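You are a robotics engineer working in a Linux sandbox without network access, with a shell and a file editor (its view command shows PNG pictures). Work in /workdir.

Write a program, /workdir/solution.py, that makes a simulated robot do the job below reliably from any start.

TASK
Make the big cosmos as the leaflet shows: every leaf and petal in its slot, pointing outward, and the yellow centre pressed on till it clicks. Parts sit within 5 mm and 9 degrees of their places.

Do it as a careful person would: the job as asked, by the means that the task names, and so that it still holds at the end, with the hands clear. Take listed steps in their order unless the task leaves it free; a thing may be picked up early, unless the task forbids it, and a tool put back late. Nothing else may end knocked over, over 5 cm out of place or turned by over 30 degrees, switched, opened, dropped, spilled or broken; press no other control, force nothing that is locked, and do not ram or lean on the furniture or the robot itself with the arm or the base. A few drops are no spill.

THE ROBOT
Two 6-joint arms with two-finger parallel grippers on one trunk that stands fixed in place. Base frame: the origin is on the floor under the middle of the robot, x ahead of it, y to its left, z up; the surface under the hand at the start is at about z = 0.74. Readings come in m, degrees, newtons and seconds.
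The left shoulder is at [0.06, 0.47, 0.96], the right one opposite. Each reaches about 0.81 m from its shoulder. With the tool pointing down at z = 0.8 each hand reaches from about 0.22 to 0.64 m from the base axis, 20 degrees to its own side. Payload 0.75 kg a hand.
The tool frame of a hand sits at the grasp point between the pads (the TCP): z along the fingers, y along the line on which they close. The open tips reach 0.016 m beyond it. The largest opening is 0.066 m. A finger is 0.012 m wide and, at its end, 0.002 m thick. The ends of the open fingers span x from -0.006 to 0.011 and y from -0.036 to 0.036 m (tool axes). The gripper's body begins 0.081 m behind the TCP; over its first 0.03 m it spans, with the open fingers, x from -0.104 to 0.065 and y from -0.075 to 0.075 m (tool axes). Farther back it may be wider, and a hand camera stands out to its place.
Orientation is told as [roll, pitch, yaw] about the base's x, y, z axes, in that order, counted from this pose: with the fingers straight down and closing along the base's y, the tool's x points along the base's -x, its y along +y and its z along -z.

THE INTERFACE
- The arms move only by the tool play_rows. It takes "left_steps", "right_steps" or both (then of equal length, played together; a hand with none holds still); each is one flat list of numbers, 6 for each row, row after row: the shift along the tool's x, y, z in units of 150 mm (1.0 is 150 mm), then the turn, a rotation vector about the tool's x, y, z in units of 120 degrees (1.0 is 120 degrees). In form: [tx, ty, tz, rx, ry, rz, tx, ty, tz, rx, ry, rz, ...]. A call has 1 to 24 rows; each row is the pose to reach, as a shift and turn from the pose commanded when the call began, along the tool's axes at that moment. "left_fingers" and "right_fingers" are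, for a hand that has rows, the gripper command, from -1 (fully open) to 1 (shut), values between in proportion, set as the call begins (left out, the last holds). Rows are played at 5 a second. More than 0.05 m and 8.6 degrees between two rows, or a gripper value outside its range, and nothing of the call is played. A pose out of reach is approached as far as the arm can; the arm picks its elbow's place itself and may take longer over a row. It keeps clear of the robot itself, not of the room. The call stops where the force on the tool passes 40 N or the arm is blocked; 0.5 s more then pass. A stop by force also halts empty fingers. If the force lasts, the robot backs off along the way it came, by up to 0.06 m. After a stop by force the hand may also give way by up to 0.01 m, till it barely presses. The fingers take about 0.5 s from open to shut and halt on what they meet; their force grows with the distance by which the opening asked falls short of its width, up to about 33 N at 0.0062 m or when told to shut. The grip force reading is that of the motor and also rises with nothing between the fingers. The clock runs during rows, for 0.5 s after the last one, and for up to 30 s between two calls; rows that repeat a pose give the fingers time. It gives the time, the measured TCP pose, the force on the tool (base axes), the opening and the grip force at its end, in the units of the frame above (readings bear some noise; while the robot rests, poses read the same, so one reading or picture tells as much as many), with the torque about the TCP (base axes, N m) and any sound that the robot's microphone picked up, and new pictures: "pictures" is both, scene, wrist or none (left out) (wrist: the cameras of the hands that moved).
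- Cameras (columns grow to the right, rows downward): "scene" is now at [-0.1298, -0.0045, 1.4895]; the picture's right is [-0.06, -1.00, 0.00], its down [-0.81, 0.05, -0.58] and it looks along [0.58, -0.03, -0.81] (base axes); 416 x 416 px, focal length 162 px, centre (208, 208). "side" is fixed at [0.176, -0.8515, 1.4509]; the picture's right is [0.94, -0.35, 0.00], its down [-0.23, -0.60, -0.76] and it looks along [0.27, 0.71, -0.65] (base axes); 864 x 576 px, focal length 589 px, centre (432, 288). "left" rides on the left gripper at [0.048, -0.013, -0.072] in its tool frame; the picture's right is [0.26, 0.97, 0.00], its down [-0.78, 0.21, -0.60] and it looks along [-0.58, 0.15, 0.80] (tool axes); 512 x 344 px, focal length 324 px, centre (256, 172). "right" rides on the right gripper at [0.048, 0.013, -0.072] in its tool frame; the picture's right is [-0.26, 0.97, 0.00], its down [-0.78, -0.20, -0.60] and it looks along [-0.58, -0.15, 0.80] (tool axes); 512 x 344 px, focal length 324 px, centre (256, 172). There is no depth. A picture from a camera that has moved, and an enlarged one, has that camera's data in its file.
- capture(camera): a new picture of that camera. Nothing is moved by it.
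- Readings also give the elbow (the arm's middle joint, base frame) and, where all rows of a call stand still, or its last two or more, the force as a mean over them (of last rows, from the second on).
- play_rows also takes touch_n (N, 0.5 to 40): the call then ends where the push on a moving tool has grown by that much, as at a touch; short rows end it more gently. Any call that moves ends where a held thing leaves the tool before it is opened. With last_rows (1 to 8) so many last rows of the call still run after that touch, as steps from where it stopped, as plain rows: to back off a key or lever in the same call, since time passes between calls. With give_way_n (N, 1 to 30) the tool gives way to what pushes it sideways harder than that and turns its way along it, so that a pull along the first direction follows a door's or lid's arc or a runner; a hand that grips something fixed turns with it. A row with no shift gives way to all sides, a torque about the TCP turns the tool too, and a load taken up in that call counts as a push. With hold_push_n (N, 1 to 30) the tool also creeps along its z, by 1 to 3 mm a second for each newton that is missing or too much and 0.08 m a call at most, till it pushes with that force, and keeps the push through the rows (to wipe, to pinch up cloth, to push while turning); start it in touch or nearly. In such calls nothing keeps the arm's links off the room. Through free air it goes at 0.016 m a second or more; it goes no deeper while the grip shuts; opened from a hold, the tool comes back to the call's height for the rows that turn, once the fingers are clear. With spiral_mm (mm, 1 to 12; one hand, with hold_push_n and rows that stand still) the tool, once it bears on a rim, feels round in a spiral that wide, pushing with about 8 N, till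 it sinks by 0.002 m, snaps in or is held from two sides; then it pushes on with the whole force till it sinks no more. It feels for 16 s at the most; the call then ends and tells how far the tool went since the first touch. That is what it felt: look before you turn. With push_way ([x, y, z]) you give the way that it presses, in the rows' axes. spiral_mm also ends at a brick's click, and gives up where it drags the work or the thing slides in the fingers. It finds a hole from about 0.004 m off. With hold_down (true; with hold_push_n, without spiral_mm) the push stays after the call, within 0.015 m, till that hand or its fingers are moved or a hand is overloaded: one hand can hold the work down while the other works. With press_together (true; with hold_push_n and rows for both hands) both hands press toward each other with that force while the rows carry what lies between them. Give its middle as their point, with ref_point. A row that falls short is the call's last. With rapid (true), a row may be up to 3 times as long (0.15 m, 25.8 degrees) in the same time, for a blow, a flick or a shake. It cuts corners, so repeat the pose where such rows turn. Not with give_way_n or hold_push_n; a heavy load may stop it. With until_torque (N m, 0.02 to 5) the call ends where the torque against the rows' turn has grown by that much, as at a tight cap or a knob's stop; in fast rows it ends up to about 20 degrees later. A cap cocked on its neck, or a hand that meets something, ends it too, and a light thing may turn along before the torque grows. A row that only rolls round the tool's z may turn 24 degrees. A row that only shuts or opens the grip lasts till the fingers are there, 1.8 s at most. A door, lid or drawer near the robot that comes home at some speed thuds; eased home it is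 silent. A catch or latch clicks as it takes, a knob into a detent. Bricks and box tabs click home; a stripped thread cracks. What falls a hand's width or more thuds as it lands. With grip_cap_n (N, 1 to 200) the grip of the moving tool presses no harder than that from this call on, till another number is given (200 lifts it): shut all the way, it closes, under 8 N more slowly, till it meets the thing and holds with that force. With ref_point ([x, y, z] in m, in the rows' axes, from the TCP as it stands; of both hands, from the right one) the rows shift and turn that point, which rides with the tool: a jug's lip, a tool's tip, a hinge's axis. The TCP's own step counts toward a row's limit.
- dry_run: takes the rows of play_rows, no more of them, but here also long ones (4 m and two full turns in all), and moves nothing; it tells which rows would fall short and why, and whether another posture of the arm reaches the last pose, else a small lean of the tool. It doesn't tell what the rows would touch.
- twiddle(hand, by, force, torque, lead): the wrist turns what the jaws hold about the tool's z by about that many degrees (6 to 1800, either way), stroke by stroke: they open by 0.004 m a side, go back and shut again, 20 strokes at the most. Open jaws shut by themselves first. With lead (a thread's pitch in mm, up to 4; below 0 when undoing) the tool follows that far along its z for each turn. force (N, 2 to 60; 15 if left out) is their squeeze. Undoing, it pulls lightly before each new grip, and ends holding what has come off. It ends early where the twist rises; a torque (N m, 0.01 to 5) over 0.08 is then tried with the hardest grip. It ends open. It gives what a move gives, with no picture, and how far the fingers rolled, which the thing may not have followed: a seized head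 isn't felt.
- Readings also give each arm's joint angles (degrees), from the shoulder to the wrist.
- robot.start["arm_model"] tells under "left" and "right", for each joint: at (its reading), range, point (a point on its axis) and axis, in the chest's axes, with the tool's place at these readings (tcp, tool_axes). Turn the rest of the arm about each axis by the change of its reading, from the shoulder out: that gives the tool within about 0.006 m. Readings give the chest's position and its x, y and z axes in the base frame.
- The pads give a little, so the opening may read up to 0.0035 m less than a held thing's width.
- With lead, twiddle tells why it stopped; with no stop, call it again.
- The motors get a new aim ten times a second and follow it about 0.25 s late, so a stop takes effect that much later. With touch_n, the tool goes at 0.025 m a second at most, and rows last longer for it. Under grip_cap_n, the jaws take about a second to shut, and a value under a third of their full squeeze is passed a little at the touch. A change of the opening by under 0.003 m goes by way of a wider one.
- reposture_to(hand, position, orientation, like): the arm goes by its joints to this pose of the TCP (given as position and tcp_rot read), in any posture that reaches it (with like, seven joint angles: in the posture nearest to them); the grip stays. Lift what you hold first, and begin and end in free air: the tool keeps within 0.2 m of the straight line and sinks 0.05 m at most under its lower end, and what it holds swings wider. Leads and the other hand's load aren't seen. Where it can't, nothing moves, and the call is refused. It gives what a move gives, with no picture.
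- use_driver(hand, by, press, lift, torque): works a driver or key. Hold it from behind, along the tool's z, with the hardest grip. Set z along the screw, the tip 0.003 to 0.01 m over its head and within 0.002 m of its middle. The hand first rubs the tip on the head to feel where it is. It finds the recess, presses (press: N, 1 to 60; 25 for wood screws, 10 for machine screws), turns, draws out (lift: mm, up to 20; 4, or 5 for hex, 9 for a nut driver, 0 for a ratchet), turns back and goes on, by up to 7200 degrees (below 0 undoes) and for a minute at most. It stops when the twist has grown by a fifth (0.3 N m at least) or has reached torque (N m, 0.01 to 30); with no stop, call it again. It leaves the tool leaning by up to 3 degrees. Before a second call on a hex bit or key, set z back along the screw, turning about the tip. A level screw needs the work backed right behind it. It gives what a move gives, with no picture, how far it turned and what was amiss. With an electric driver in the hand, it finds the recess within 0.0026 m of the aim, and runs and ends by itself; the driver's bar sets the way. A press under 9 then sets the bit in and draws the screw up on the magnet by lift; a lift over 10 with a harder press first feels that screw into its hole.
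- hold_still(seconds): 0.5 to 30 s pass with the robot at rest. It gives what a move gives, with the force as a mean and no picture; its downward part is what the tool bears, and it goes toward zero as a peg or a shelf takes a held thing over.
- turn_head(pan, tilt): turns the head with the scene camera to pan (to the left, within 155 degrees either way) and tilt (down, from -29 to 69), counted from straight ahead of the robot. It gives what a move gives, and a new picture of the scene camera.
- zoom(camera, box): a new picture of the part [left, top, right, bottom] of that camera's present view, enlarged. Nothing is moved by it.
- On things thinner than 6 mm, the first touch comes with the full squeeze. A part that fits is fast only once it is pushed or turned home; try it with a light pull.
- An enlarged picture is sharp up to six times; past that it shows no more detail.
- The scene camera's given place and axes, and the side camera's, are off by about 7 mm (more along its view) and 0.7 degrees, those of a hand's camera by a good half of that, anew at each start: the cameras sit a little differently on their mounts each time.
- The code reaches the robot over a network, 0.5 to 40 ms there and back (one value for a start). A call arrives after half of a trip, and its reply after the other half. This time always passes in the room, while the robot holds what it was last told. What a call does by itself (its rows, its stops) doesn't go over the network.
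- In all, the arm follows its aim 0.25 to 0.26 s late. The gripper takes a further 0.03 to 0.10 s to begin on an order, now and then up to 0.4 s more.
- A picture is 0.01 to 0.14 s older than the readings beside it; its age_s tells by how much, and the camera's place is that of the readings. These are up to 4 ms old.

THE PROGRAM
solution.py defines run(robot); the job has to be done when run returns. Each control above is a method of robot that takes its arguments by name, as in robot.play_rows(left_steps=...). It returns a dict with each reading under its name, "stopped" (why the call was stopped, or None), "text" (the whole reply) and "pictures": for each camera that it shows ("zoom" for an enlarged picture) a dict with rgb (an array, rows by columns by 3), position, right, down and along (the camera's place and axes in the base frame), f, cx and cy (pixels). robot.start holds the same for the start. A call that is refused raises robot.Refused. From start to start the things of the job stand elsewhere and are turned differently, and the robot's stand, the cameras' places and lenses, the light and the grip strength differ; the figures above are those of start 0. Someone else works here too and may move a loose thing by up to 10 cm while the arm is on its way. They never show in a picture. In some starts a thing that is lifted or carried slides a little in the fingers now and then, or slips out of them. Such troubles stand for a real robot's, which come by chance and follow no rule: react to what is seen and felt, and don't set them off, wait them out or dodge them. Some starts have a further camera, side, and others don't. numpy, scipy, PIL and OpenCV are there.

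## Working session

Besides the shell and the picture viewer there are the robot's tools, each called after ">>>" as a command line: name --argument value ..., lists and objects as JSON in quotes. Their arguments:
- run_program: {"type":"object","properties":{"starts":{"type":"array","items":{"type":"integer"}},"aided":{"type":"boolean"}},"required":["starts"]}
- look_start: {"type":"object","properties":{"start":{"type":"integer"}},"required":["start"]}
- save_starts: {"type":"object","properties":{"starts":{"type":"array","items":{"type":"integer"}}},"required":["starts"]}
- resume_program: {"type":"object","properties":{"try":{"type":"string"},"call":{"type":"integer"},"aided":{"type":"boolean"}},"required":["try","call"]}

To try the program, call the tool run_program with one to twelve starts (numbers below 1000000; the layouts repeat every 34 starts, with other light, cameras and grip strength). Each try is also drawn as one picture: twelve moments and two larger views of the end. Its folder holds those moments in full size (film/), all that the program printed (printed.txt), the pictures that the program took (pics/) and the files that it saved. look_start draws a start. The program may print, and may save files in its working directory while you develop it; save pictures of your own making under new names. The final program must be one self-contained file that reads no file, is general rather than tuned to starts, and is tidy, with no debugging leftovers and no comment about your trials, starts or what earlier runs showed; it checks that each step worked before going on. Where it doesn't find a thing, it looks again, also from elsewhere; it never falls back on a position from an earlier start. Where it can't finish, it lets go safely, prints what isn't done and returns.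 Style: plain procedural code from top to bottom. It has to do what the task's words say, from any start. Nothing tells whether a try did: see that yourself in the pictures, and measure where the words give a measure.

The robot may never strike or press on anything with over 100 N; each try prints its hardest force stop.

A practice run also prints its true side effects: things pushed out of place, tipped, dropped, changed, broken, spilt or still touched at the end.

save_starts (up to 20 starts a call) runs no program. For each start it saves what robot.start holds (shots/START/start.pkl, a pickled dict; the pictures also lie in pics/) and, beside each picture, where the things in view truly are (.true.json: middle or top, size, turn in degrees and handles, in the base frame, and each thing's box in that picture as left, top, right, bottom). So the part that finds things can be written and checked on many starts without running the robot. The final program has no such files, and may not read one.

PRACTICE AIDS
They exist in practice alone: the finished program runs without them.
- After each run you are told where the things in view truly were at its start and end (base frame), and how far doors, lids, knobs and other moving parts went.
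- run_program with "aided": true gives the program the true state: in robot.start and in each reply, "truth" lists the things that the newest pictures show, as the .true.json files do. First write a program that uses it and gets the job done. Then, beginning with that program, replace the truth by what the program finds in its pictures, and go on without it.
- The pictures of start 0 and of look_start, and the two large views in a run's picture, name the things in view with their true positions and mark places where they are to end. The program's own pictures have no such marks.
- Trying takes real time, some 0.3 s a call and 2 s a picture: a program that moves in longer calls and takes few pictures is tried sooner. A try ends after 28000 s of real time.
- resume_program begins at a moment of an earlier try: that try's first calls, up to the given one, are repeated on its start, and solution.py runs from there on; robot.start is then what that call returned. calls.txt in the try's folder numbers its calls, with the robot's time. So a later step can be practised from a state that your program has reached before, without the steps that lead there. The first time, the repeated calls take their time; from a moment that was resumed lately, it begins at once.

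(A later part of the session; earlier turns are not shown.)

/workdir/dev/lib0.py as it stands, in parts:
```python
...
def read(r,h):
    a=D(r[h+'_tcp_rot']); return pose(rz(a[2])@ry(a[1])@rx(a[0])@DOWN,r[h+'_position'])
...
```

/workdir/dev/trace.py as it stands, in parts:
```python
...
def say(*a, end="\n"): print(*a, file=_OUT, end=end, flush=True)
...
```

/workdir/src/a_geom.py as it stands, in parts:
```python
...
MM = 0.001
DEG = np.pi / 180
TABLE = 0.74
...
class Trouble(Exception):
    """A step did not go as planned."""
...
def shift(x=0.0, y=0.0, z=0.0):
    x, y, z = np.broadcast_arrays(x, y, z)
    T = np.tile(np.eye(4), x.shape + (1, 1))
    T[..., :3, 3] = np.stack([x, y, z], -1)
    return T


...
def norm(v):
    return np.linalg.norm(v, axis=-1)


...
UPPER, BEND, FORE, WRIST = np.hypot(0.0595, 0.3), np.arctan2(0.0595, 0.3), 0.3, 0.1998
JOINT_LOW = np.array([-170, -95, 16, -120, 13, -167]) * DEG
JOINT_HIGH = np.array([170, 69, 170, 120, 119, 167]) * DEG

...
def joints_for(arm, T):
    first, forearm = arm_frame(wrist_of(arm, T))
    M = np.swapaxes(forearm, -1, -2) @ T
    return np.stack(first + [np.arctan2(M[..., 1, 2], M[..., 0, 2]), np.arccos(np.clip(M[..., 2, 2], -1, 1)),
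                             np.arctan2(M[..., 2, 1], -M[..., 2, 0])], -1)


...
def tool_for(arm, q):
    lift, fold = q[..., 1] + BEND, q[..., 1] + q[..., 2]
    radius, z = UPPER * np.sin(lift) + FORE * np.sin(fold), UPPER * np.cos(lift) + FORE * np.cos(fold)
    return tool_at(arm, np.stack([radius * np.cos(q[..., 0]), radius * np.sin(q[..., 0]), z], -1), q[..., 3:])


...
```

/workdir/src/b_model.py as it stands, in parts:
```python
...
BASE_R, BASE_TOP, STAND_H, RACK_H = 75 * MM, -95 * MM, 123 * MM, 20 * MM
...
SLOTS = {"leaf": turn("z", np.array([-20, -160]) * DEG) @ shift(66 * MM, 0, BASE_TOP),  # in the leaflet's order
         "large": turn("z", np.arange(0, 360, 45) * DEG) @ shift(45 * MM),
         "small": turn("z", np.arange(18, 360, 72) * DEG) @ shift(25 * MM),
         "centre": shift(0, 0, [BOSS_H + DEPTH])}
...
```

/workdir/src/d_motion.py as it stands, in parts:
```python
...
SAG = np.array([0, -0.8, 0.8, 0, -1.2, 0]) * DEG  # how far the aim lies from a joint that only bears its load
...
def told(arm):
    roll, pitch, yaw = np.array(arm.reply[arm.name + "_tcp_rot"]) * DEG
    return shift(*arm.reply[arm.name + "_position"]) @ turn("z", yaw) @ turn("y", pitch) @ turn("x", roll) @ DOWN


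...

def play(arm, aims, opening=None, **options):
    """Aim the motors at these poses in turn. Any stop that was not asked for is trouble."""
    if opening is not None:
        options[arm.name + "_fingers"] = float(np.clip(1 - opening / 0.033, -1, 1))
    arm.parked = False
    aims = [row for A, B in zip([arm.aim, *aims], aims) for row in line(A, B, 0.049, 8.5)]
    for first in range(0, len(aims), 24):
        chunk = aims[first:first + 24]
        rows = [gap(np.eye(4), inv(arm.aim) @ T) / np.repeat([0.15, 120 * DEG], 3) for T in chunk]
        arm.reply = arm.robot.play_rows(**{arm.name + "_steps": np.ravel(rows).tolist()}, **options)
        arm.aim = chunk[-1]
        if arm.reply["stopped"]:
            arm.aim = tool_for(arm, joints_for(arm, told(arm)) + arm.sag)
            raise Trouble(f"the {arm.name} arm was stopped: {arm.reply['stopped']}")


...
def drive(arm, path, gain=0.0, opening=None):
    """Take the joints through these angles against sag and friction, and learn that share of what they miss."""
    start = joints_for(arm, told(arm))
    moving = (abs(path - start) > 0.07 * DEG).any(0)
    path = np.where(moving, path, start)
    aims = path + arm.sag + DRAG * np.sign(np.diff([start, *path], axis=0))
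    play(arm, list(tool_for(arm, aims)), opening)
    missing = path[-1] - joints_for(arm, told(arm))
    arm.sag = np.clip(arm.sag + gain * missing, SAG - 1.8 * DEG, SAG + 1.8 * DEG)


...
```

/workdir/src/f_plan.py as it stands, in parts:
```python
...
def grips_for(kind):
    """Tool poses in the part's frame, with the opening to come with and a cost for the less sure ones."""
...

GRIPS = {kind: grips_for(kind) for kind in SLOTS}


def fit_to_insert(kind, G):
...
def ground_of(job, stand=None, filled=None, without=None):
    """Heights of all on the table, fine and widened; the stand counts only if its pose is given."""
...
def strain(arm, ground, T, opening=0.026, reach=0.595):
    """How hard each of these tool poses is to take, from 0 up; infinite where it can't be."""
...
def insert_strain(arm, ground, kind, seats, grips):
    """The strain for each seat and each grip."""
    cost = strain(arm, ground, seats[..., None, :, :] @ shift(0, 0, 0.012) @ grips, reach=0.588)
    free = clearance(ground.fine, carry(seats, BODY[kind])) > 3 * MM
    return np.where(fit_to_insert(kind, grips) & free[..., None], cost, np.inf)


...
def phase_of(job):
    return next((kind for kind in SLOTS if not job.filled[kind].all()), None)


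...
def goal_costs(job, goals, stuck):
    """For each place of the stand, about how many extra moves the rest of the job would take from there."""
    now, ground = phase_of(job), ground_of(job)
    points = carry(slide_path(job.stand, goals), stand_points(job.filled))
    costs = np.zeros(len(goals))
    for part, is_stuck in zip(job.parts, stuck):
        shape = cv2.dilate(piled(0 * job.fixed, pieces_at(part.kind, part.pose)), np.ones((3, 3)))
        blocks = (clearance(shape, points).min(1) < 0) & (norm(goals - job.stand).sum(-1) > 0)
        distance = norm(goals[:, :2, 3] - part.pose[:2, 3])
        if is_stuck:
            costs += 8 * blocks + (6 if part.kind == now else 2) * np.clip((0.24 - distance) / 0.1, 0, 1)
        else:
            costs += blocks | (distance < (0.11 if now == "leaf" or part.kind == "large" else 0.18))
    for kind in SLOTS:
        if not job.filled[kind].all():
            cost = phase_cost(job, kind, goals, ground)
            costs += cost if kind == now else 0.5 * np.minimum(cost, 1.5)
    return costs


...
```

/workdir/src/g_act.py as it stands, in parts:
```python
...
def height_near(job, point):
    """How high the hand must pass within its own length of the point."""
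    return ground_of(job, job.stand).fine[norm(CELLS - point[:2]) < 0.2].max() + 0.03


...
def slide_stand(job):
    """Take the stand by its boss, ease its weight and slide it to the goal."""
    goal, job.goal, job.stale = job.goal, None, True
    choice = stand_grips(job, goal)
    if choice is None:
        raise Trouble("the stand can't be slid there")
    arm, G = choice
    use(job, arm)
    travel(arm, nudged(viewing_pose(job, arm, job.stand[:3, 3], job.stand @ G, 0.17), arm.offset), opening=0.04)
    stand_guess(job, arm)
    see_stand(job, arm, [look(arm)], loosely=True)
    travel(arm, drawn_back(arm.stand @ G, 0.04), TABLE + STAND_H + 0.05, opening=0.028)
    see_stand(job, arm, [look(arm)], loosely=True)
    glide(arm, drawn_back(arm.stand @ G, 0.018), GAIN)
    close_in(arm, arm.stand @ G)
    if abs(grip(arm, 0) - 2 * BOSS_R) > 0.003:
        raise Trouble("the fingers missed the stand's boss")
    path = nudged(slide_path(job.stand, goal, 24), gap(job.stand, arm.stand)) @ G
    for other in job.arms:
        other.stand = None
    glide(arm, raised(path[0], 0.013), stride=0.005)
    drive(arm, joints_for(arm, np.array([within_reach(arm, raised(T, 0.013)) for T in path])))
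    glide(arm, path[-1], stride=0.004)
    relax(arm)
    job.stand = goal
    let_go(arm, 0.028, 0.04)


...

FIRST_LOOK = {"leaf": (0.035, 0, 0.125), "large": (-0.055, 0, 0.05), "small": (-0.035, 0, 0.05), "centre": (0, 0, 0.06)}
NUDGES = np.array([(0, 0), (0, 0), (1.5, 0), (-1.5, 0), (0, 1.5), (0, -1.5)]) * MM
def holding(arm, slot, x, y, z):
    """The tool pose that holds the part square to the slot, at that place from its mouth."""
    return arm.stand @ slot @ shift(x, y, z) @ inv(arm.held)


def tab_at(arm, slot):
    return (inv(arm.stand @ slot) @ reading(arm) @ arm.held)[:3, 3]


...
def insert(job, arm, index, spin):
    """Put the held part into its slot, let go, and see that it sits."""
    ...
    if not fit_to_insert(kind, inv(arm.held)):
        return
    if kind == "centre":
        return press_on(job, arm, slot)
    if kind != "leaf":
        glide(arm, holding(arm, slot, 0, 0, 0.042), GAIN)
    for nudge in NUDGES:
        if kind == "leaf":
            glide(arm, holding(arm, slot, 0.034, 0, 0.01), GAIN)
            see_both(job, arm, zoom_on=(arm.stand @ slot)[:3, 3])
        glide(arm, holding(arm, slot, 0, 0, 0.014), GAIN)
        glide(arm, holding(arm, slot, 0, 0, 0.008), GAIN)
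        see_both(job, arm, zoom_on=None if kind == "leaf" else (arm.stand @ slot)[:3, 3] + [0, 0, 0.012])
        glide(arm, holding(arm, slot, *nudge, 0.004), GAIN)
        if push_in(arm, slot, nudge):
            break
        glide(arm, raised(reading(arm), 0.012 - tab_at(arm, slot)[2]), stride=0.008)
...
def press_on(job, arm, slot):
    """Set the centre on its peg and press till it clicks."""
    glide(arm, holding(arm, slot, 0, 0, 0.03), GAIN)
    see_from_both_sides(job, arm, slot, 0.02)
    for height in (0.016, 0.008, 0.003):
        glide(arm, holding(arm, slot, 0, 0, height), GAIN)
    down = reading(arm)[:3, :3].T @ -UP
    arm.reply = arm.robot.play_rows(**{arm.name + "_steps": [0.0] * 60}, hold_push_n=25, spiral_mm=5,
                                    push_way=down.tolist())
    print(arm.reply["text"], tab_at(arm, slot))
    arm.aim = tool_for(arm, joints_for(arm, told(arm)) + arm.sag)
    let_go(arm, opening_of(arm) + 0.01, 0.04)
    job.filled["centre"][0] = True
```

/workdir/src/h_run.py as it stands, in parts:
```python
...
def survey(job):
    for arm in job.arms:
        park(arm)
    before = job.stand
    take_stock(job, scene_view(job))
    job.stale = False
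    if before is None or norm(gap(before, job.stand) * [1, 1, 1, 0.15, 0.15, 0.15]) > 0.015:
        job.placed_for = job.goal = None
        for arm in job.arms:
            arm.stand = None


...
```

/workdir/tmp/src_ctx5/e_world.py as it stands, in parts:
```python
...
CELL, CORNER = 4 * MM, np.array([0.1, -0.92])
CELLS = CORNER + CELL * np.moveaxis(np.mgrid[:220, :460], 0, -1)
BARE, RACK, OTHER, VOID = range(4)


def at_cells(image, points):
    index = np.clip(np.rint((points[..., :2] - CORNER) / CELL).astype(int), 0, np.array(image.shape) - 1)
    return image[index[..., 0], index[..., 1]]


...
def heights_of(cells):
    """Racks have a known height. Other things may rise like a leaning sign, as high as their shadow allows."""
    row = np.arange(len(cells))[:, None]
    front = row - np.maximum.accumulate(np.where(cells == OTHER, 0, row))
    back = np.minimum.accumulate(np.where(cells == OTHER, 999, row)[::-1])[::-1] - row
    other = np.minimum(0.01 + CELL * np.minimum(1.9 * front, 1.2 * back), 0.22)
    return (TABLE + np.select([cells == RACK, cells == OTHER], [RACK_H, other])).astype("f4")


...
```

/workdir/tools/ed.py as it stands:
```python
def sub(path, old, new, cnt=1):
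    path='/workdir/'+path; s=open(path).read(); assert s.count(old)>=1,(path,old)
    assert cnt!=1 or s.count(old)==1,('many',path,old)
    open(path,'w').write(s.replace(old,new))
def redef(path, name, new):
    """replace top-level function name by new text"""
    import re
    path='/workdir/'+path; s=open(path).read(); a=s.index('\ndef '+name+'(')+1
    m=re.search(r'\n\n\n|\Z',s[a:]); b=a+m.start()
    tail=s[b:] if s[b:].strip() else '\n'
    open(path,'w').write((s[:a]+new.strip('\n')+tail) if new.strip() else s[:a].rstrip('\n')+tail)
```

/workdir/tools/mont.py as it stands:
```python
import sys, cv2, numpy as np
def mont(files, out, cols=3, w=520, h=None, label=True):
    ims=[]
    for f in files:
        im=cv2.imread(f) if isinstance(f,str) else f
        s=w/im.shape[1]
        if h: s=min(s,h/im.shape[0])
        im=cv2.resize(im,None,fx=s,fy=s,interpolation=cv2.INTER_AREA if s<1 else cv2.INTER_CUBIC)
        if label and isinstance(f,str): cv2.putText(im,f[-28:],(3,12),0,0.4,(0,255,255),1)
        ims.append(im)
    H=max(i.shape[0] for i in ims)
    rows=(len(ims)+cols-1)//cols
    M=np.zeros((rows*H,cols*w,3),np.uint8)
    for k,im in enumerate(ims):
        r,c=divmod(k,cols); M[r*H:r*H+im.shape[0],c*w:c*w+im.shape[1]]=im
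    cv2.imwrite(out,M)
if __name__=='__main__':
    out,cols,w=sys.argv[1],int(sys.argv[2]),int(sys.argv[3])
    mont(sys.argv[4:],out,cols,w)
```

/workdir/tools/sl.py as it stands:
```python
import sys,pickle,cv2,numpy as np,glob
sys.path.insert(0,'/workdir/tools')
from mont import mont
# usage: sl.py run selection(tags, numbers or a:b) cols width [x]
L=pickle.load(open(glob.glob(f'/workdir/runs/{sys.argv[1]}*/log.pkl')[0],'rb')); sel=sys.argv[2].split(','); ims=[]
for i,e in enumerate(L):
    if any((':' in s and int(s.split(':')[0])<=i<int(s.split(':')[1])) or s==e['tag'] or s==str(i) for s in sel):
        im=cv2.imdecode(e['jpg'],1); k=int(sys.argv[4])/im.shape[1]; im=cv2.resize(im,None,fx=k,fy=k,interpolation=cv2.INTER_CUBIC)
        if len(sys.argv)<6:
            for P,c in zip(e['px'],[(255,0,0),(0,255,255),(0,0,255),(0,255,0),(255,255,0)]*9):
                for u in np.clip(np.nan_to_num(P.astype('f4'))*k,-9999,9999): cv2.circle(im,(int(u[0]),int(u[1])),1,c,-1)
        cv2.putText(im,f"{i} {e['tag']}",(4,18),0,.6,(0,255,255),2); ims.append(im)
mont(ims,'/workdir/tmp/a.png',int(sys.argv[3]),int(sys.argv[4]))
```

```bash
cd /workdir; python - <<'EOF'
import sys; sys.path.insert(0,'tools')
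from ed import *
d='src/d_motion.py'
sub(d,'''        if arm.reply["stopped"]:
            arm.aim = tool_for(arm, joints_for(arm, told(arm)) + arm.sag)
            raise Trouble(f"the {arm.name} arm was stopped: {arm.reply['stopped']}")
''','''        if arm.reply["stopped"] or "out of reach" in arm.reply["text"]:
            guess_aim(arm)
            if arm.reply["stopped"]:
                raise Trouble(f"the {arm.name} arm was stopped: {arm.reply['stopped']}")
''')
sub(d,'def play(arm, aims','''def guess_aim(arm):
    """After the robot has changed the motors' aim by itself, take it to be where the tool rests."""
    arm.aim = tool_for(arm, joints_for(arm, told(arm)) + arm.sag)


def play(arm, aims''')
sub(d,'''    missing = path[-1] - joints_for(arm, told(arm))
    arm.sag = np.clip(arm.sag + gain * missing, SAG - 1.8 * DEG, SAG + 1.8 * DEG)
''','''    if gain and "out of reach" not in arm.reply["text"]:
        sag = arm.sag + gain * (path[-1] - joints_for(arm, told(arm)))
        arm.sag = np.clip(sag, SAG - DEG, SAG + DEG)
        arm.aim = tool_for(arm, joints_for(arm, arm.aim) + arm.sag - sag)  # the rest is no sag but a drifted aim
''')
sub('src/g_act.py','arm.aim = tool_for(arm, joints_for(arm, told(arm)) + arm.sag)','guess_aim(arm)')
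sub('src/a_geom.py','''[-170, -95, 16, -120, 13, -167]''','''[-170, -95, 16, -120, 13, -163]''')
sub('src/a_geom.py','''[170, 69, 170, 120, 119, 167]''','''[170, 69, 170, 120, 119, 163]''')
sub('src/e_world.py','''    return (TABLE + np.select([cells == RACK, cells == OTHER], [RACK_H, other])).astype("f4")''',
'''    beam = CELLS[..., 0] < BEAM_X
    return (TABLE + np.select([beam, cells == RACK, cells == OTHER], [BEAM_H, RACK_H, other])).astype("f4")''')
sub('src/e_world.py','''BARE, RACK, OTHER, VOID = range(4)
''','''BARE, RACK, OTHER, VOID = range(4)
BEAM_X, BEAM_H = 0.16, 0.18  # the robot's own beam that carries its arms
''')
sub('src/f_plan.py','''    cost = strain(arm, ground, seats[..., None, :, :] @ shift(0, 0, 0.012) @ grips, reach=0.588)
''','''    cost = np.max([strain(arm, ground, seats[..., None, :, :] @ shift(out, 0, 0.012) @ grips, reach=0.588)
                   for out in ((0, LEAF_LOOK) if kind == "leaf" else (0,))], 0)
''')
sub('src/f_plan.py','''GRIPS = {kind: grips_for(kind) for kind in SLOTS}
''','''GRIPS = {kind: grips_for(kind) for kind in SLOTS}
LEAF_LOOK = 0.034  # a held leaf hides its slot unless it is this far out
''')
sub('src/g_act.py','holding(arm, slot, 0.034, 0, 0.01)','holding(arm, slot, LEAF_LOOK, 0, 0.01)')
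sub('src/g_act.py','"leaf": (0.035, 0, 0.125)','"leaf": (LEAF_LOOK, 0, 0.125)')
sub('src/g_act.py','''    job.stand = goal
''','''    job.stand, job.placed_for = goal, phase_of(job)
''')
sub('src/g_act.py','''    return ground_of(job, job.stand).fine[norm(CELLS - point[:2]) < 0.2].max() + 0.03''','''    return ground_of(job, job.stand).fine[(norm(CELLS - point[:2]) < 0.2) & (CELLS[..., 0] > BEAM_X)].max() + 0.03''')
sub('src/h_run.py','* [1, 1, 1, 0.15, 0.15, 0.15]) > 0.015','* [1, 1, 1, 0.1, 0.1, 0.1]) > 0.025')
sub('src/f_plan.py','''    costs = np.zeros(len(goals))
    for part, is_stuck''','''    brink = at_cells(ndimage.distance_transform_edt(job.cells != VOID) * CELL, goals[:, :3, 3])
    costs = 1.5 * np.clip(1 - brink / 0.17, 0, 1)
    for part, is_stuck''')
sub('src/g_act.py','''    print(arm.reply["text"], tab_at(arm, slot))
''','''    say(arm.reply["text"][-700:], tab_at(arm, slot) / MM)
''')
EOF
./mk.sh dev/trace.py
```

```text
(no output)
```

>>> run_program --starts '[0,1,2,3]'

```text
start 0: the program crashed; ended at 2643 s after 2034 calls; force stops 0; side effects: big cosmos leaflet is still touched; picture: runs/020_start0/film.png
truly, at the start (base frame, m): flower stand middle [0.524, 0.013, 0.816], turned -68.0 degrees; large petal middle [0.315, 0.1, 0.742], turned 3.0 degrees; large petal middle [0.337, 0.349, 0.749], turned -4.0 degrees; large petal middle [0.355, 0.258, 0.767], turned -4.0 degrees; large petal middle [0.35, 0.188, 0.767], turned -4.0 degrees; large petal middle [0.544, 0.373, 0.767], turned -11.0 degrees; large petal middle [0.531, 0.305, 0.767], turned -11.0 degrees; large petal middle [0.519, 0.236, 0.767], turned -11.0 degrees; large petal middle [0.506, 0.167, 0.767], turned -11.0 degrees; small petal middle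 [0.364, -0.033, 0.742], turned -122.0 degrees; small petal middle [0.606, -0.144, 0.742], turned -1.0 degrees; small petal middle [0.317, -0.189, 0.752], turned -5.0 degrees; small petal middle [0.34, -0.291, 0.772], turned 0.0 degrees; small petal middle [0.445, -0.173, 0.742], turned 81.0 degrees; crepe leaf middle [0.453, -0.274, 0.77], turned -1.0 degrees; crepe leaf middle [0.375, -0.478, 0.742], turned -61.0 degrees
truly, at the end (base frame, m): flower stand middle [0.399, -0.033, 0.816], turned -170.0 degrees; large petal middle [0.349, -0.106, 0.872], turned -125.0 degrees; large petal middle [0.327, 0.018, 0.872], turned 145.0 degrees; large petal middle [0.415, -0.12, 0.872], turned -80.0 degrees; large petal middle [0.385, 0.054, 0.872], turned 100.0 degrees; large petal middle [0.312, -0.048, 0.872], turned -170.0 degrees; large petal middle [0.451, 0.039, 0.872], turned 55.0 degrees; large petal middle [0.472, -0.084, 0.872], turned -35.0 degrees; large petal middle [0.487, -0.019, 0.872], turned 10.0 degrees; small petal middle [0.363, 0.002, 0.877], turned 136.0 degrees; small petal middle [0.606, -0.144, 0.742], turned -1.0 degrees; small petal middle [0.45, -0.041, 0.877], turned -8.0 degrees; small petal middle [0.355, -0.057, 0.877], turned -152.0 degrees; small petal middle [0.422, 0.012, 0.877], turned 64.0 degrees; crepe leaf middle [0.297, -0.016, 0.781], turned 170.0 degrees; crepe leaf middle [0.49, 0.018, 0.781], turned 30.0 degrees
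the leaf part was lost from sight
the left arm was stopped: stopped in row 2 (left hand): the held thing left the tool; the commanded pose is now the measured one
no large part can be taken as things stand
the stand is not where it was seen
the stand is not where it was seen
the fingers missed the small part
the small part is not where it was seen
Traceback (most recent call last):
  File "solution.py", line 1731, in run
    try: _run(robot)
         ~~~~^^^^^^^
  File "solution.py", line 1630, in run
    step(job)
    ~~~~^^^^^
  File "solution.py", line 1729, in step
    _step(job)
    ~~~~~^^^^^
  File "solution.py", line 1615, in step
    return take(job, pick) if pick else slide_stand(job)
           ~~~~^^^^^^^^^^^
  File "solution.py", line 1673, in g
    r = f(*a, **k)
  File "solution.py", line 1410, in take
    travel(arm, drawn_back(T @ pick.pose, 0.035), height_near(job, place_of(part)))
    ~~~~~~^^^^^^^^^^^^^^^^^^^^^^^^^^^^^^^^^^^^^^^^^^^^^^^^^^^^^^^^^^^^^^^^^^^^^^^^^
  File "solution.py", line 761, in travel
    drive(arm, joints_for(arm, np.array(rows)), 0.7, opening)
    ~~~~~^^^^^^^^^^^^^^^^^^^^^^^^^^^^^^^^^^^^^^^^^^^^^^^^^^^^
  File "solution.py", line 691, in drive
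    play(arm, list(tool_for(arm, aims)), opening)
    ~~~~^^^^^^^^^^^^^^^^^^^^^^^^^^^^^^^^^^^^^^^^^
  File "solution.py", line 1673, in g
    r = f(*a, **k)
  File "solution.py", line 672, in play
    arm.reply = arm.robot.play_rows(**{arm.name + "_steps": np.ravel(rows).tolist()}, **options)
                ~~~~~~~~~~~~~~~~~~~^^^^^^^^^^^^^^^^^^^^^^^^^^^^^^^^^^^^^^^^^^^^^^^^^^^^^^^^^^^^^
Refused: row 1 steps farther than a row can; nothing moved

start 1: the program ran to its end; ended at 898 s after 507 calls; force stops 0; side effects: none; picture: runs/020_start1/film.png
truly, at the start (base frame, m): flower stand middle [0.445, 0.056, 0.816], turned 81.0 degrees; large petal middle [0.34, 0.436, 0.767], turned -1.0 degrees; large petal middle [0.338, 0.366, 0.767], turned -1.0 degrees; large petal middle [0.337, 0.296, 0.767], turned -1.0 degrees; large petal middle [0.335, 0.226, 0.767], turned -1.0 degrees; large petal middle [0.565, 0.51, 0.742], turned 93.0 degrees; large petal middle [0.525, 0.399, 0.742], turned -149.0 degrees; large petal middle [0.478, 0.294, 0.767], turned -1.0 degrees; large petal middle [0.483, 0.2, 0.752], turned -175.0 degrees; small petal middle [0.311, 0.135, 0.742], turned -13.0 degrees; small petal middle [0.34, -0.115, 0.752], turned 155.0 degrees; small petal middle [0.316, 0.046, 0.742], turned -56.0 degrees; small petal middle [0.608, -0.173, 0.742], turned 88.0 degrees; small petal middle [0.34, -0.373, 0.742], turned 51.0 degrees; crepe leaf middle [0.58, 0.01, 0.742], turned -94.0 degrees; crepe leaf middle [0.507, -0.411, 0.742], turned -123.0 degrees
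truly, at the end (base frame, m): flower stand middle [0.379, 0.089, 0.816], turned 153.0 degrees; large petal middle [0.336, 0.435, 0.767], turned -1.0 degrees; large petal middle [0.335, 0.365, 0.767], turned -1.0 degrees; large petal middle [0.335, 0.295, 0.767], turned -1.0 degrees; large petal middle [0.571, 0.298, 0.742], turned 59.0 degrees; large petal middle [0.565, 0.51, 0.742], turned 93.0 degrees; large petal middle [0.525, 0.399, 0.742], turned -149.0 degrees; large petal middle [0.478, 0.294, 0.767], turned -1.0 degrees; large petal middle [0.483, 0.2, 0.752], turned -175.0 degrees; small petal middle [0.489, 0.462, 0.752], turned -153.0 degrees; small petal middle [0.34, -0.115, 0.752], turned 155.0 degrees; small petal middle [0.41, 0.445, 0.752], turned -63.0 degrees; small petal middle [0.608, -0.173, 0.742], turned 88.0 degrees; small petal middle [0.34, -0.373, 0.742], turned 51.0 degrees; crepe leaf middle [0.443, -0.071, 0.759], turned -47.0 degrees; crepe leaf middle [0.482, 0.076, 0.781], turned -7.0 degrees
the right arm was stopped: stopped in row 7 (right hand): the held thing left the tool; the commanded pose is now the measured one
the leaf part was lost from sight
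the leaf part was lost from sight
no leaf part can be taken as things stand
the right arm was stopped: stopped in row 2 (right hand): the held thing left the tool; the commanded pose is now the measured one
no leaf part can be taken as things stand
no leaf part can be taken as things stand
no leaf part can be taken as things stand
no leaf part can be taken as things stand

start 2: the program ran to its end; ended at 574 s after 271 calls; force stops 0; side effects: none; picture: runs/020_start2/film.png
truly, at the start (base frame, m): flower stand middle [0.55, 0.044, 0.816], turned -150.0 degrees; large petal middle [0.354, 0.487, 0.752], turned -51.0 degrees; large petal middle [0.393, 0.356, 0.767], turned -2.0 degrees; large petal middle [0.39, 0.286, 0.767], turned -2.0 degrees; large petal middle [0.388, 0.216, 0.767], turned -2.0 degrees; large petal middle [0.492, 0.448, 0.742], turned 166.0 degrees; large petal middle [0.624, 0.376, 0.767], turned 0.0 degrees; large petal middle [0.624, 0.306, 0.767], turned 0.0 degrees; large petal middle [0.625, 0.236, 0.767], turned 0.0 degrees; small petal middle [0.348, 0.048, 0.742], turned -50.0 degrees; small petal middle [0.353, -0.179, 0.752], turned -48.0 degrees; small petal middle [0.486, -0.124, 0.742], turned -47.0 degrees; small petal middle [0.596, -0.386, 0.742], turned -5.0 degrees; small petal middle [0.395, -0.365, 0.752], turned 114.0 degrees; crepe leaf middle [0.526, -0.282, 0.752], turned 149.0 degrees; crepe leaf middle [0.631, -0.111, 0.742], turned 36.0 degrees
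truly, at the end (base frame, m): flower stand middle [0.467, 0.116, 0.816], turned -119.0 degrees; large petal middle [0.354, 0.487, 0.752], turned -51.0 degrees; large petal middle [0.393, 0.356, 0.767], turned -2.0 degrees; large petal middle [0.39, 0.286, 0.767], turned -2.0 degrees; large petal middle [0.388, 0.216, 0.767], turned -2.0 degrees; large petal middle [0.492, 0.448, 0.742], turned 166.0 degrees; large petal middle [0.624, 0.376, 0.767], turned 0.0 degrees; large petal middle [0.624, 0.306, 0.767], turned 0.0 degrees; large petal middle [0.625, 0.236, 0.767], turned 0.0 degrees; small petal middle [0.348, 0.048, 0.742], turned -50.0 degrees; small petal middle [0.348, -0.184, 0.752], turned -50.0 degrees; small petal middle [0.486, -0.124, 0.742], turned -47.0 degrees; small petal middle [0.596, -0.386, 0.742], turned -5.0 degrees; small petal middle [0.394, -0.366, 0.752], turned 117.0 degrees; crepe leaf middle [0.388, 0.049, 0.781], turned -139.0 degrees; crepe leaf middle [0.385, -0.123, 0.744], turned 174.0 degrees
the fingers missed the leaf part
the leaf part was lost from sight
the fingers missed the leaf part
the leaf part was lost from sight
the fingers missed the leaf part
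the leaf part was lost from sight
the leaf part was lost from sight
the leaf part was lost from sight
the leaf part was lost from sight

start 3: the program ran to its end; ended at 505 s after 235 calls; force stops 0; side effects: none; picture: runs/020_start3/film.png
truly, at the start (base frame, m): flower stand middle [0.484, 0.022, 0.816], turned -89.0 degrees; large petal middle [0.336, 0.47, 0.742], turned 37.0 degrees; large petal middle [0.343, 0.31, 0.767], turned 3.0 degrees; large petal middle [0.347, 0.24, 0.767], turned 3.0 degrees; large petal middle [0.339, -0.019, 0.742], turned -113.0 degrees; large petal middle [0.597, 0.363, 0.742], turned 3.0 degrees; large petal middle [0.484, 0.32, 0.767], turned 0.0 degrees; large petal middle [0.484, 0.25, 0.767], turned 0.0 degrees; large petal middle [0.485, 0.157, 0.752], turned 172.0 degrees; small petal middle [0.298, -0.137, 0.752], turned -73.0 degrees; small petal middle [0.45, -0.11, 0.742], turned 13.0 degrees; small petal middle [0.619, -0.112, 0.742], turned -15.0 degrees; small petal middle [0.591, -0.208, 0.742], turned -55.0 degrees; small petal middle [0.554, -0.283, 0.742], turned 121.0 degrees; crepe leaf middle [0.451, -0.241, 0.77], turned -11.0 degrees; crepe leaf middle [0.563, -0.44, 0.742], turned -78.0 degrees
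truly, at the end (base frame, m): flower stand middle [0.485, 0.023, 0.816], turned -89.0 degrees; large petal middle [0.336, 0.47, 0.742], turned 37.0 degrees; large petal middle [0.343, 0.31, 0.767], turned 3.0 degrees; large petal middle [0.347, 0.24, 0.767], turned 3.0 degrees; large petal middle [0.342, -0.022, 0.742], turned -116.0 degrees; large petal middle [0.597, 0.363, 0.742], turned 3.0 degrees; large petal middle [0.484, 0.32, 0.767], turned 0.0 degrees; large petal middle [0.484, 0.25, 0.767], turned 0.0 degrees; large petal middle [0.485, 0.157, 0.752], turned 172.0 degrees; small petal middle [0.298, -0.137, 0.752], turned -73.0 degrees; small petal middle [0.45, -0.11, 0.742], turned 13.0 degrees; small petal middle [0.619, -0.112, 0.742], turned -15.0 degrees; small petal middle [0.591, -0.208, 0.742], turned -55.0 degrees; small petal middle [0.554, -0.283, 0.742], turned 121.0 degrees; crepe leaf middle [0.452, -0.076, 0.781], turned -109.0 degrees; crepe leaf middle [0.315, 0.121, 0.752], turned 88.0 degrees
the fingers missed the leaf part
the leaf part was lost from sight
the leaf part was lost from sight
the leaf part was lost from sight
the leaf part was lost from sight
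the leaf part was lost from sight
the leaf part was lost from sight
the leaf part was lost from sight
the leaf part was lost from sight
```

```bash
cd /workdir; cat > tools/brief.py <<'EOF'
import sys,glob,re
# brief.py run : one short line per try, plus troubles
for d in sorted(glob.glob(f'/workdir/runs/{sys.argv[1]}*')):
    try: t=open(d+'/dev.txt').read()
    except: print(d,'no log'); continue
    steps=re.split(r'\n(?=\[\d+s/)',t); o=[]
    for s in steps:
        m=re.match(r'\[(\d+)s/(\d+)\] (\w+) ?(\S*) ?(\S*)',s)
        if not m: continue
        k=m[3]; last=m
        c={'SURVEY':'V','SET':'d','SLIDE':'S','END':'.'}.get(k) or (m[4][0]+m[5][:2] if k=='TAKE' else 'I'+'x'*s.count('=> False') if k=='INSERT' else k)
        if k=='TAKE' and 'shut' not in s: c+='?'
        o.append(c+''.join('\n   !'+x[:70]+' '+y+'\n  ' for x,y in re.findall(r'!! ([^\[{]*).*?(#\d+)',s))+('~' if '[[ ["' in s or "[[ ['" in s else ''))
    print(d.split('/')[-1],f'{last[1]}s/{last[2]}',' '.join(o))
    if 'Traceback' in t: print(t[t.index('Traceback'):][-900:])
EOF
python tools/brief.py 020
```

```text
020_start0 4523s/2643 V rle Ixx rle?
   !the leaf part was lost from sight  #29
   V rle d lle Ixx d
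   !the left arm was stopped: stopped in row 2 (left hand): the held thing #53
   V lle Ixx lla d lla? rsm d S V lla Ix d lla Ixx d lla I lla Ix d lla Ix d lla? lla Ix d lla I lla Ix lla Ix d lla Ix d lla? lla Ix d lla Ix d lla Ixx lla Ix d lla? lla I d lla Ix d lla? lla Ixx d lla Ix d lla Ix d lla Ix d lla I lla? lla I lla Ixx d lla Ix d lla Ix d lla? lla Ix d lla Ix d lla Ix d lla? lla I
   !no large part can be taken as things stand  #445
   V S V lla Ix d lla Ixxxxx S V rsm Ix rsm Ixxxxxx d rsm Ix rsm I
   !the stand is not where it was seen  #565
   V d rsm Ixxxxxx d rsm I rsm d rsm I
   !the stand is not where it was seen  #620
   V I lsm? lsm
   !the fingers missed the small part  #635
   V lsm?
   !the small part is not where it was seen  #637
   V lsm? lsm? .
^^^^^^^^^^^^^^^^^^^^^^^^^^^^^^
  File "solution.py", line 761, in travel
    drive(arm, joints_for(arm, np.array(rows)), 0.7, opening)
    ~~~~~^^^^^^^^^^^^^^^^^^^^^^^^^^^^^^^^^^^^^^^^^^^^^^^^^^^^
  File "solution.py", line 691, in drive
    play(arm, list(tool_for(arm, aims)), opening)
    ~~~~^^^^^^^^^^^^^^^^^^^^^^^^^^^^^^^^^^^^^^^^^
  File "solution.py", line 1673, in g
    r = f(*a, **k)
  File "solution.py", line 672, in play
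    arm.reply = arm.robot.play_rows(**{arm.name + "_steps": np.ravel(rows).tolist()}, **options)
                ~~~~~~~~~~~~~~~~~~~^^^^^^^^^^^^^^^^^^^^^^^^^^^^^^^^^^^^^^^^^^^^^^^^^^^^^^^^^^^^^
           ~~~~~~~~~~~~^^
Refused: row 1 steps farther than a row can; nothing moved


[4523s/2643] END 
020_start1 1504s/898 V rle Ixxxx d rle Ixxx d
   !the right arm was stopped: stopped in row 7 (right hand): the held thi #55
   V lle?
   !the leaf part was lost from sight  #59
   V rle? rle?
   !the leaf part was lost from sight  #63
   V rle? rle d V rle? rle Ixx lle?
   !no leaf part can be taken as things stand  #100
   V lsm d lsm d S V rle Ixxx
   !the right arm was stopped: stopped in row 2 (right hand): the held thi #137
   V
   !no leaf part can be taken as things stand  #139
   V lla d S V
   !no leaf part can be taken as things stand  #148
   V S V
   !no leaf part can be taken as things stand  #153
   V S V
   !no leaf part can be taken as things stand  #158
   .
020_start2 893s/574 V S V rle Ixx rle d lle
   !the fingers missed the leaf part  #38
   V lle? lle?
   !the leaf part was lost from sight  #42
   V lle? lle
   !the fingers missed the leaf part  #48
   V lle?
   !the leaf part was lost from sight  #51
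   V lle? lle
   !the fingers missed the leaf part  #57
   V lle? lle?
   !the leaf part was lost from sight  #62
   V lle? lle?
   !the leaf part was lost from sight  #66
   V lle? rle?
   !the leaf part was lost from sight  #70
   V lle? lle?
   !the leaf part was lost from sight  #74
   .
020_start3 805s/505 V rle Ixx rle
   !the fingers missed the leaf part  #31
   V rle d lle?
   !the leaf part was lost from sight  #38
   V lle?
   !the leaf part was lost from sight  #42
   V lle?
   !the leaf part was lost from sight  #46
   V lle?
   !the leaf part was lost from sight  #49
   V lle d lle?
   !the leaf part was lost from sight  #56
   V lle?
   !the leaf part was lost from sight  #59
   V lle?
   !the leaf part was lost from sight  #62
   V lle?
   !the leaf part was lost from sight  #65
   .
```

```bash
cd /workdir; grep -n "PUSH" runs/020_start0/dev.txt | sed 's/held #//g; s/  */ /g' | cut -c1-210 | awk 'NR<=22 || NR>=44' | head -44; grep -c . runs/020_start0/dev.txt
```

```text
5: PUSH from [ 0.1 -0.8 3.7] sunk [-0.7 0.8 2. ] 6x 12 0.84 d [ 0. -0. -0.] => False [-1.3 3.1 1. ] 13 0.84 d [-0.5 -0. -0.1] stand #15 0.58 [-2.7 -0.9 0.2 -0.1] 16 0.86 d [0. 0.1 0. ] stand #17 0.75 [ 2.9 0.8 
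6: PUSH from [1.2 0.3 4.5] sunk [-1.1 1.2 1.3] 1x 18 0.84 d [-1.7 0.1 -0.6] => False [-3. 2.9 1.4] 19 0.86 d [-0.6 -0. -0.3] stand #21 0.9 [-2.5 -0.5 0.9 0.2] 22 0.88 d [-0.2 -0.1 0.1] stand #23 0.86 [2.6 0.8 0
7: PUSH from [0.3 2.2 7. ] sunk [0.7 0.1 0.5] -0x 24 0.86 d [ 0. 0. -0.] 25 0.84 d [-0.6 -0. -0.2] => True [ 0.6 -0.4 -13.2] stand #26 0.81 [-0.3 0. 0. 0. ] SEAT #27 0.92 [-0.2 -1. 1.1 -0. 3.6 -0.2]
15: PUSH from [ 0.8 -0.5 2.7] sunk [0.4 0.6 0.3] 7x 46 0.9 d [-7.8 -0.1 -5.7] => False [-3.3 0.1 1.2] 47 0.9 d [-0.5 -0. -0.5] stand #49 0.97 [-0.3 2. 1.8 0.1] 50 0.9 d [-0.1 0.1 0.1] stand #51 1.0 [-0.6 -2.8 -
16: PUSH from [ 2.3 -0.1 0.4] sunk [-0.4 -0.3 0.9] 2x 52 0.9 d [-3. 0.1 -3.1] => False [-1.9 -0.6 0.6] 
23: PUSH from [ 2. -1.8 2.5] sunk [-0.2 -0.3 0.1] 1x 66 0.92 d [-2.1 0.1 -1.3] => False [-6.5 0.3 1.7] 67 0.92 d [ 0. -0.1 -0.1] stand #69 0.87 [1.3 1.2 1.4 0. ] 70 0.92 d [-0.1 0.1 0.1] stand #71 0.9 [-0.5 -1.
24: PUSH from [-0.3 0.9 4. ] sunk [-1.6 -0.4 -0. ] 8x 72 0.9 d [-3.4 -0. -2.7] => False [-5.6 -0.5 1.3] 73 0.88 d [-0.1 -0. -0. ] stand #75 0.91 [-1. 2.9 1.6 -0. ] 76 0.9 d [-0.1 0.1 0. ] stand #77 0.9 [ 0.3 -2
25: PUSH from [-0.8 0.7 6.9] sunk [ 4. 0.2 -4.3] 8x 78 0.9 d [-2.6 -0. -2.2] 79 0.9 d [-3.2 -0.1 -3.7] => True [ -0.3 0. -12.8] stand #80 0.87 [-0.2 0.4 1.5 -0.1] SEAT #81 0.94 [-0.2 0.7 0.3 0.4 3.4 0.2]
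35: PUSH from [-1.2 0.4 0.3] sunk [-0.7 -0.6 -3.9] 2x 103 0.69 d [-7.1 -2.3 -5.4] => False [ 5.3 -2.4 -0.8] 
39: PUSH from [-1.6 -0.6 3.1] sunk [ 0.3 0.1 -1.3] 6x 113 0.93 d [-0.6 0. 0.2] => False [ 0.4 -0.1 -2.5] 114 0.76 d [0.3 0.1 0.1] stand #116 0.96 [ 0.3 0.1 -0. -0. ] 
40: PUSH from [-0.2 1.8 9.2] sunk [-0.4 0.7 -0.3] -0x 117 0.82 d [-1.9 0.9 2.4] 118 0.68 d [-4.1 -0.6 -6.5] => False [ 5.4 -0.7 -9.3] 
44: PUSH from [-1.4 -1.7 8.7] sunk [ 0.9 -0.8 -2.4] 7x 128 0.74 d [-4. -1.4 -2.1] 129 0.92 d [-1.1 0.1 0.2] => True [ 3.1 1.1 -11.1] stand #130 0.93 [ 0.8 -2.3 0.3 0.6] SEAT #131 0.89 [-0.5 -0.1 -0.1 1.6 3.6 -0
47: PUSH from [ 1.7 -1.1 6.7] sunk [-0.5 -0.3 -1.3] 1x 141 0.76 d [-4.2 0.8 -2.6] 142 0.72 d [-4.2 2.2 0.4] => False [ 7.5 2.8 -8.7] 
51: PUSH from [-0.7 0. 4.4] sunk [-0.9 -0.2 -3.4] 1x 152 0.74 d [-0.3 0.1 0.1] 153 0.68 d [-7.1 -2.3 -5.4] => False [ 5.2 -2.7 -6.9] 
56: PUSH from [-0.1 0. 4.7] sunk [ 0.2 0.7 -1.1] 3x 164 0.88 d [ 1.1 -1.5 -5.3] => False [-3.1 -1.3 0.5] 
60: PUSH from [ 0.1 -0.1 1.1] sunk [-0.7 -0.4 -1.4] -0x 174 0.88 d [-1.8 -0.1 -3.3] 175 0.57 d [ 1.2 -0.5 1.7] => True [ 1.6 -1.2 -12.4] stand #176 0.98 [ 0.9 0.1 -0.3 0.2] SEAT #177 0.96 [-0.3 -0.7 0.2 2.5 3.5
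63: PUSH from [-1.1 -0.7 2.3] sunk [-0.9 2.5 0.3] 7x 187 0.96 d [ 0. -0.4 -0.8] => False [-1.3 2.7 0.8] 188 0.68 d [0.1 0.2 0.2] stand #190 0.98 [ 0.9 -0.2 0.9 -0.3] 
64: PUSH from [-1.1 1.4 5.5] sunk [ 0.2 0.1 -1.4] 3x 191 0.96 d [-0.7 -0.1 0.7] 192 0.64 d [0.2 2.5 0.6] => True [ 0.8 2.4 -15.2] stand #193 0.99 [0.2 0.1 0.2 0.3] SEAT #194 0.91 [-0. -0.8 -0.3 0.1 3.5 -0.1]
67: PUSH from [-1.6 1.3 4.6] sunk [ 0.1 -0.2 -0.7] 2x 204 0.96 d [ 2.7 -1.7 -4.6] => False [-3.7 -1.7 2.7] 
71: PUSH from [ 0.5 -0.3 2.9] sunk [ 0. -0.6 -0.9] -0x 214 0.56 d [-4.2 -1.5 -4.1] 215 0.58 d [ 1.7 -0.6 -1. ] => False [ 1.2 -2.1 -8.3] 
76: PUSH from [ 0.6 -0.1 3.5] sunk [ 0.1 0.3 -1.3] 3x 226 0.69 d [ 0.1 -0.1 -0.4] 227 0.85 d [-7.9 -1. -4. ] => False [ 6.1 -2. -8. ] 
80: PUSH from [1.3 0.9 5.9] sunk [ 0. 0.4 -0.4] 3x 237 0.73 d [ -4.6 -4. -10.4] => False [ 1.3 -3.3 3. ] 
173: PUSH from [ 0.8 -0. 8.3] sunk [-0.4 -0. 0.3] 2x 469 0.8 d [-1. -0.3 -1.5] => False [-0.2 -0.5 -2. ] 470 0.84 d [ 1.7 -0.1 -1.1] stand #472 0.97 [-0.5 -0.5 0.4 -0.1] 
174: PUSH from [-2.6 -0.2 0.1] sunk [1. 1. 2.2] 7x 473 0.9 d [-0.8 0.6 3.1] => False [7.5 0.8 1.8] 474 0.92 d [-0.1 -0.1 -0. ] stand #476 0.88 [ 0.5 0.5 -0.6 -0.1] 
175: PUSH from [ 4.8 1.9 11.2] sunk [ 1.3 1.5 -0.3] 6x 477 0.8 d [-0.5 -0.3 -2.2] => False [-0.2 -0.7 -2. ] 478 0.8 d [ 1.4 -0.1 -0.9] stand #480 0.62 [-1.4 -0.7 -0.3 0. ] 
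176: PUSH from [-1.3 0.5 0.3] sunk [-1.4 0.4 -0.5] 2x 481 0.55 d [-0.7 -0.1 0.6] => False [-0.6 0.1 -4.7] 482 0.8 d [0.4 0.2 0.1] stand #484 0.83 [-1.9 0.8 0.1 -0.5] 
177: PUSH from [0.2 1.5 1.5] sunk [-0.2 1.7 1.6] 0x 485 0.93 d [-0.7 0.5 2.7] => False [ 2.2 1.6 -0.7] 486 0.84 d [-0.1 -0.2 -0.1] stand #488 0.86 [0.7 0.2 0.7 0. ] 
178: PUSH from [-0.8 -0.6 3.2] sunk [ 0.9 -0.9 -3.1] 8x 489 0.69 d [-7.8 0.9 3.3] 490 0.67 d [-1.2 1.1 1.3] => True [ 10.3 3.1 -12.4] stand #491 0.95 [-0.4 1.6 0. 0.5] SEAT #492 0.46 [-3. -1.1 0.1 -0.7 0.2 -0.9
184: PUSH from [ 0.3 -0.7 9.2] sunk [-1.5 -1. 0.7] 2x 505 1.0 d [-0.6 0.1 0.5] => False [ 0.2 -0.3 -1.6] 506 0.72 d [ 0.4 -0.1 -0.2] stand #508 0.98 [-0.1 -0.3 -0.3 0.2] 
185: PUSH from [-0.5 0.3 8.3] sunk [-0.3 -0.4 0.5] 3x 509 0.78 d [-1.5 -0.4 1.1] 510 0.65 d [-0.7 0.7 0.8] => True [ 2.5 0.8 -14.4] stand #511 0.98 [ 0. 0.6 0.9 -0.3] SEAT #512 0.91 [1.2 0.7 0.9 0.8 1.9 0.5]
188: PUSH from [-0.3 -3.1 1.5] sunk [0.5 0.1 0.9] 1x 522 0.67 d [ 2.3 -0.4 -1.6] => False [ 1.6 -0.1 1.4] 523 0.73 d [-0.4 0.1 3.1] stand #525 0.91 [-1.2 -0.2 -0.8 0.3] 
189: PUSH from [-0.4 2.2 2.5] sunk [ 0.3 -0.2 0.7] 1x 526 0.5 d [-5.1 -1.5 5.3] => False [ 3.3 -1.2 -6.9] 527 0.63 d [3.4 1. 3.6] stand #529 0.99 [ 0.4 -1.3 -0.4 -0.3] 
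190: PUSH from [ 1.4 -0.1 8.2] sunk [ 1.9 -0.5 -1.7] 7x 530 0.74 d [-1.2 0.2 -4.4] => False [ 4.1 1.6 -4.1] 531 0.81 d [ 0.1 0.2 -3.7] stand #533 0.98 [ 0.7 0.3 0.8 -0. ] 
191: PUSH from [-0. -0.3 5.7] sunk [-1.1 -0.1 -1.9] 1x 534 0.84 d [ 3.4 1.4 -3.8] => False [-3.1 0.6 -0.2] 535 0.8 d [-0.2 -0.4 0.6] stand #537 0.99 [-0.6 1. 0.8 0.3] 
192: PUSH from [0.8 0.8 7.2] sunk [0.4 1.5 0.7] 7x 538 0.87 d [ 2.3 0. -1.8] => False [1.3 1.6 1. ] 539 0.72 d [ 0.5 -0.5 1.3] stand #541 0.83 [-1.4 1.1 -0.1 0.1] 
193: PUSH from [-0.3 -2.3 2.1] sunk [ 0. -2. -0.3] 2x 542 0.72 d [-1.6 -0.2 0.6] => False [ 4.4 -2.5 -0. ] 
197: PUSH from [0.3 0. 4.1] sunk [ 0.4 -1.1 1.9] 1x 552 0.97 d [ 0.4 0.4 -0.3] => False [ 1.1 -2.2 1.4] 553 0.88 d [ 0.4 -0.2 0.4] stand #555 0.99 [-0. -0.3 0.2 0. ] 
198: PUSH from [-2. -0.9 2.7] sunk [-0.8 1. 0. ] 7x 556 0.8 d [-0.5 -0.8 -0. ] 557 0.69 d [-3.6 -5.3 7. ] => True [ 5.2 -5.8 -18.1] stand #558 1.0 [-0.6 0.3 -0.1 -0.2] SEAT #559 0.91 [0. 0.6 1.3 0.7 2.3 0.3]
207: PUSH from [-1.3 -0.8 1.5] sunk [1. 0.5 0.4] 2x 576 0.82 d [-0.3 0.2 1. ] => False [ 3.7 0.2 -0.6] 577 0.68 d [ 1.3 -0.1 -1.3] stand #579 0.85 [-0.4 0. -0.3 -0.1] 
208: PUSH from [-0.6 -1.3 2.1] sunk [ 0.6 -0. 0.3] 4x 580 0.81 d [-0. 0.1 0.1] => False [ 3.9 -0.3 -0.4] 581 0.76 d [ 1.7 -0.1 -2.8] stand #583 0.82 [-0.4 0.4 -0.4 0.1] 
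209: PUSH from [1. 4.1 2.4] sunk [ 1.9 -0.5 2.5] 4x 584 0.84 d [-0.9 0.5 1.1] => False [ 4.8 -0.6 1.6] 585 0.77 d [ 0.3 -0.8 3.2] stand #587 0.82 [-0.4 0.9 -0.2 0.2] 
210: PUSH from [-1.8 -2.8 3.5] sunk [-1.9 0.5 -2.2] 3x 588 0.67 d [-1.2 -0.1 -1. ] 589 0.74 d [-0. 0.4 -3.7] => False [ -2. 0.2 -10.4] 590 0.72 d [ 2.4 -0.1 1.8] stand #592 0.85 [-0.4 0.1 1.2 0. ] 
211: PUSH from [-1.7 -1.1 1. ] sunk [0.4 1.2 1.9] 7x 593 0.67 d [-2.2 -0.3 1.4] => False [ 3.7 1.5 -1.5] 594 0.72 d [ 1.1 -0.1 2.1] stand #596 0.79 [ 0.3 -1.1 -1.1 -0.1] 
212: PUSH from [ 0.2 -1.7 2.3] sunk [-0.2 -1.3 -1.7] -0x 597 0.77 d [-2.8 -0.4 0.3] => False [ 3.6 -1.5 -0.5] 
267
```

```bash
cd /workdir; python tools/sl.py 020_start0 101,102,103,112,117,118,152,153,226,227,505,509 4 480
```

```text
(no output)
```

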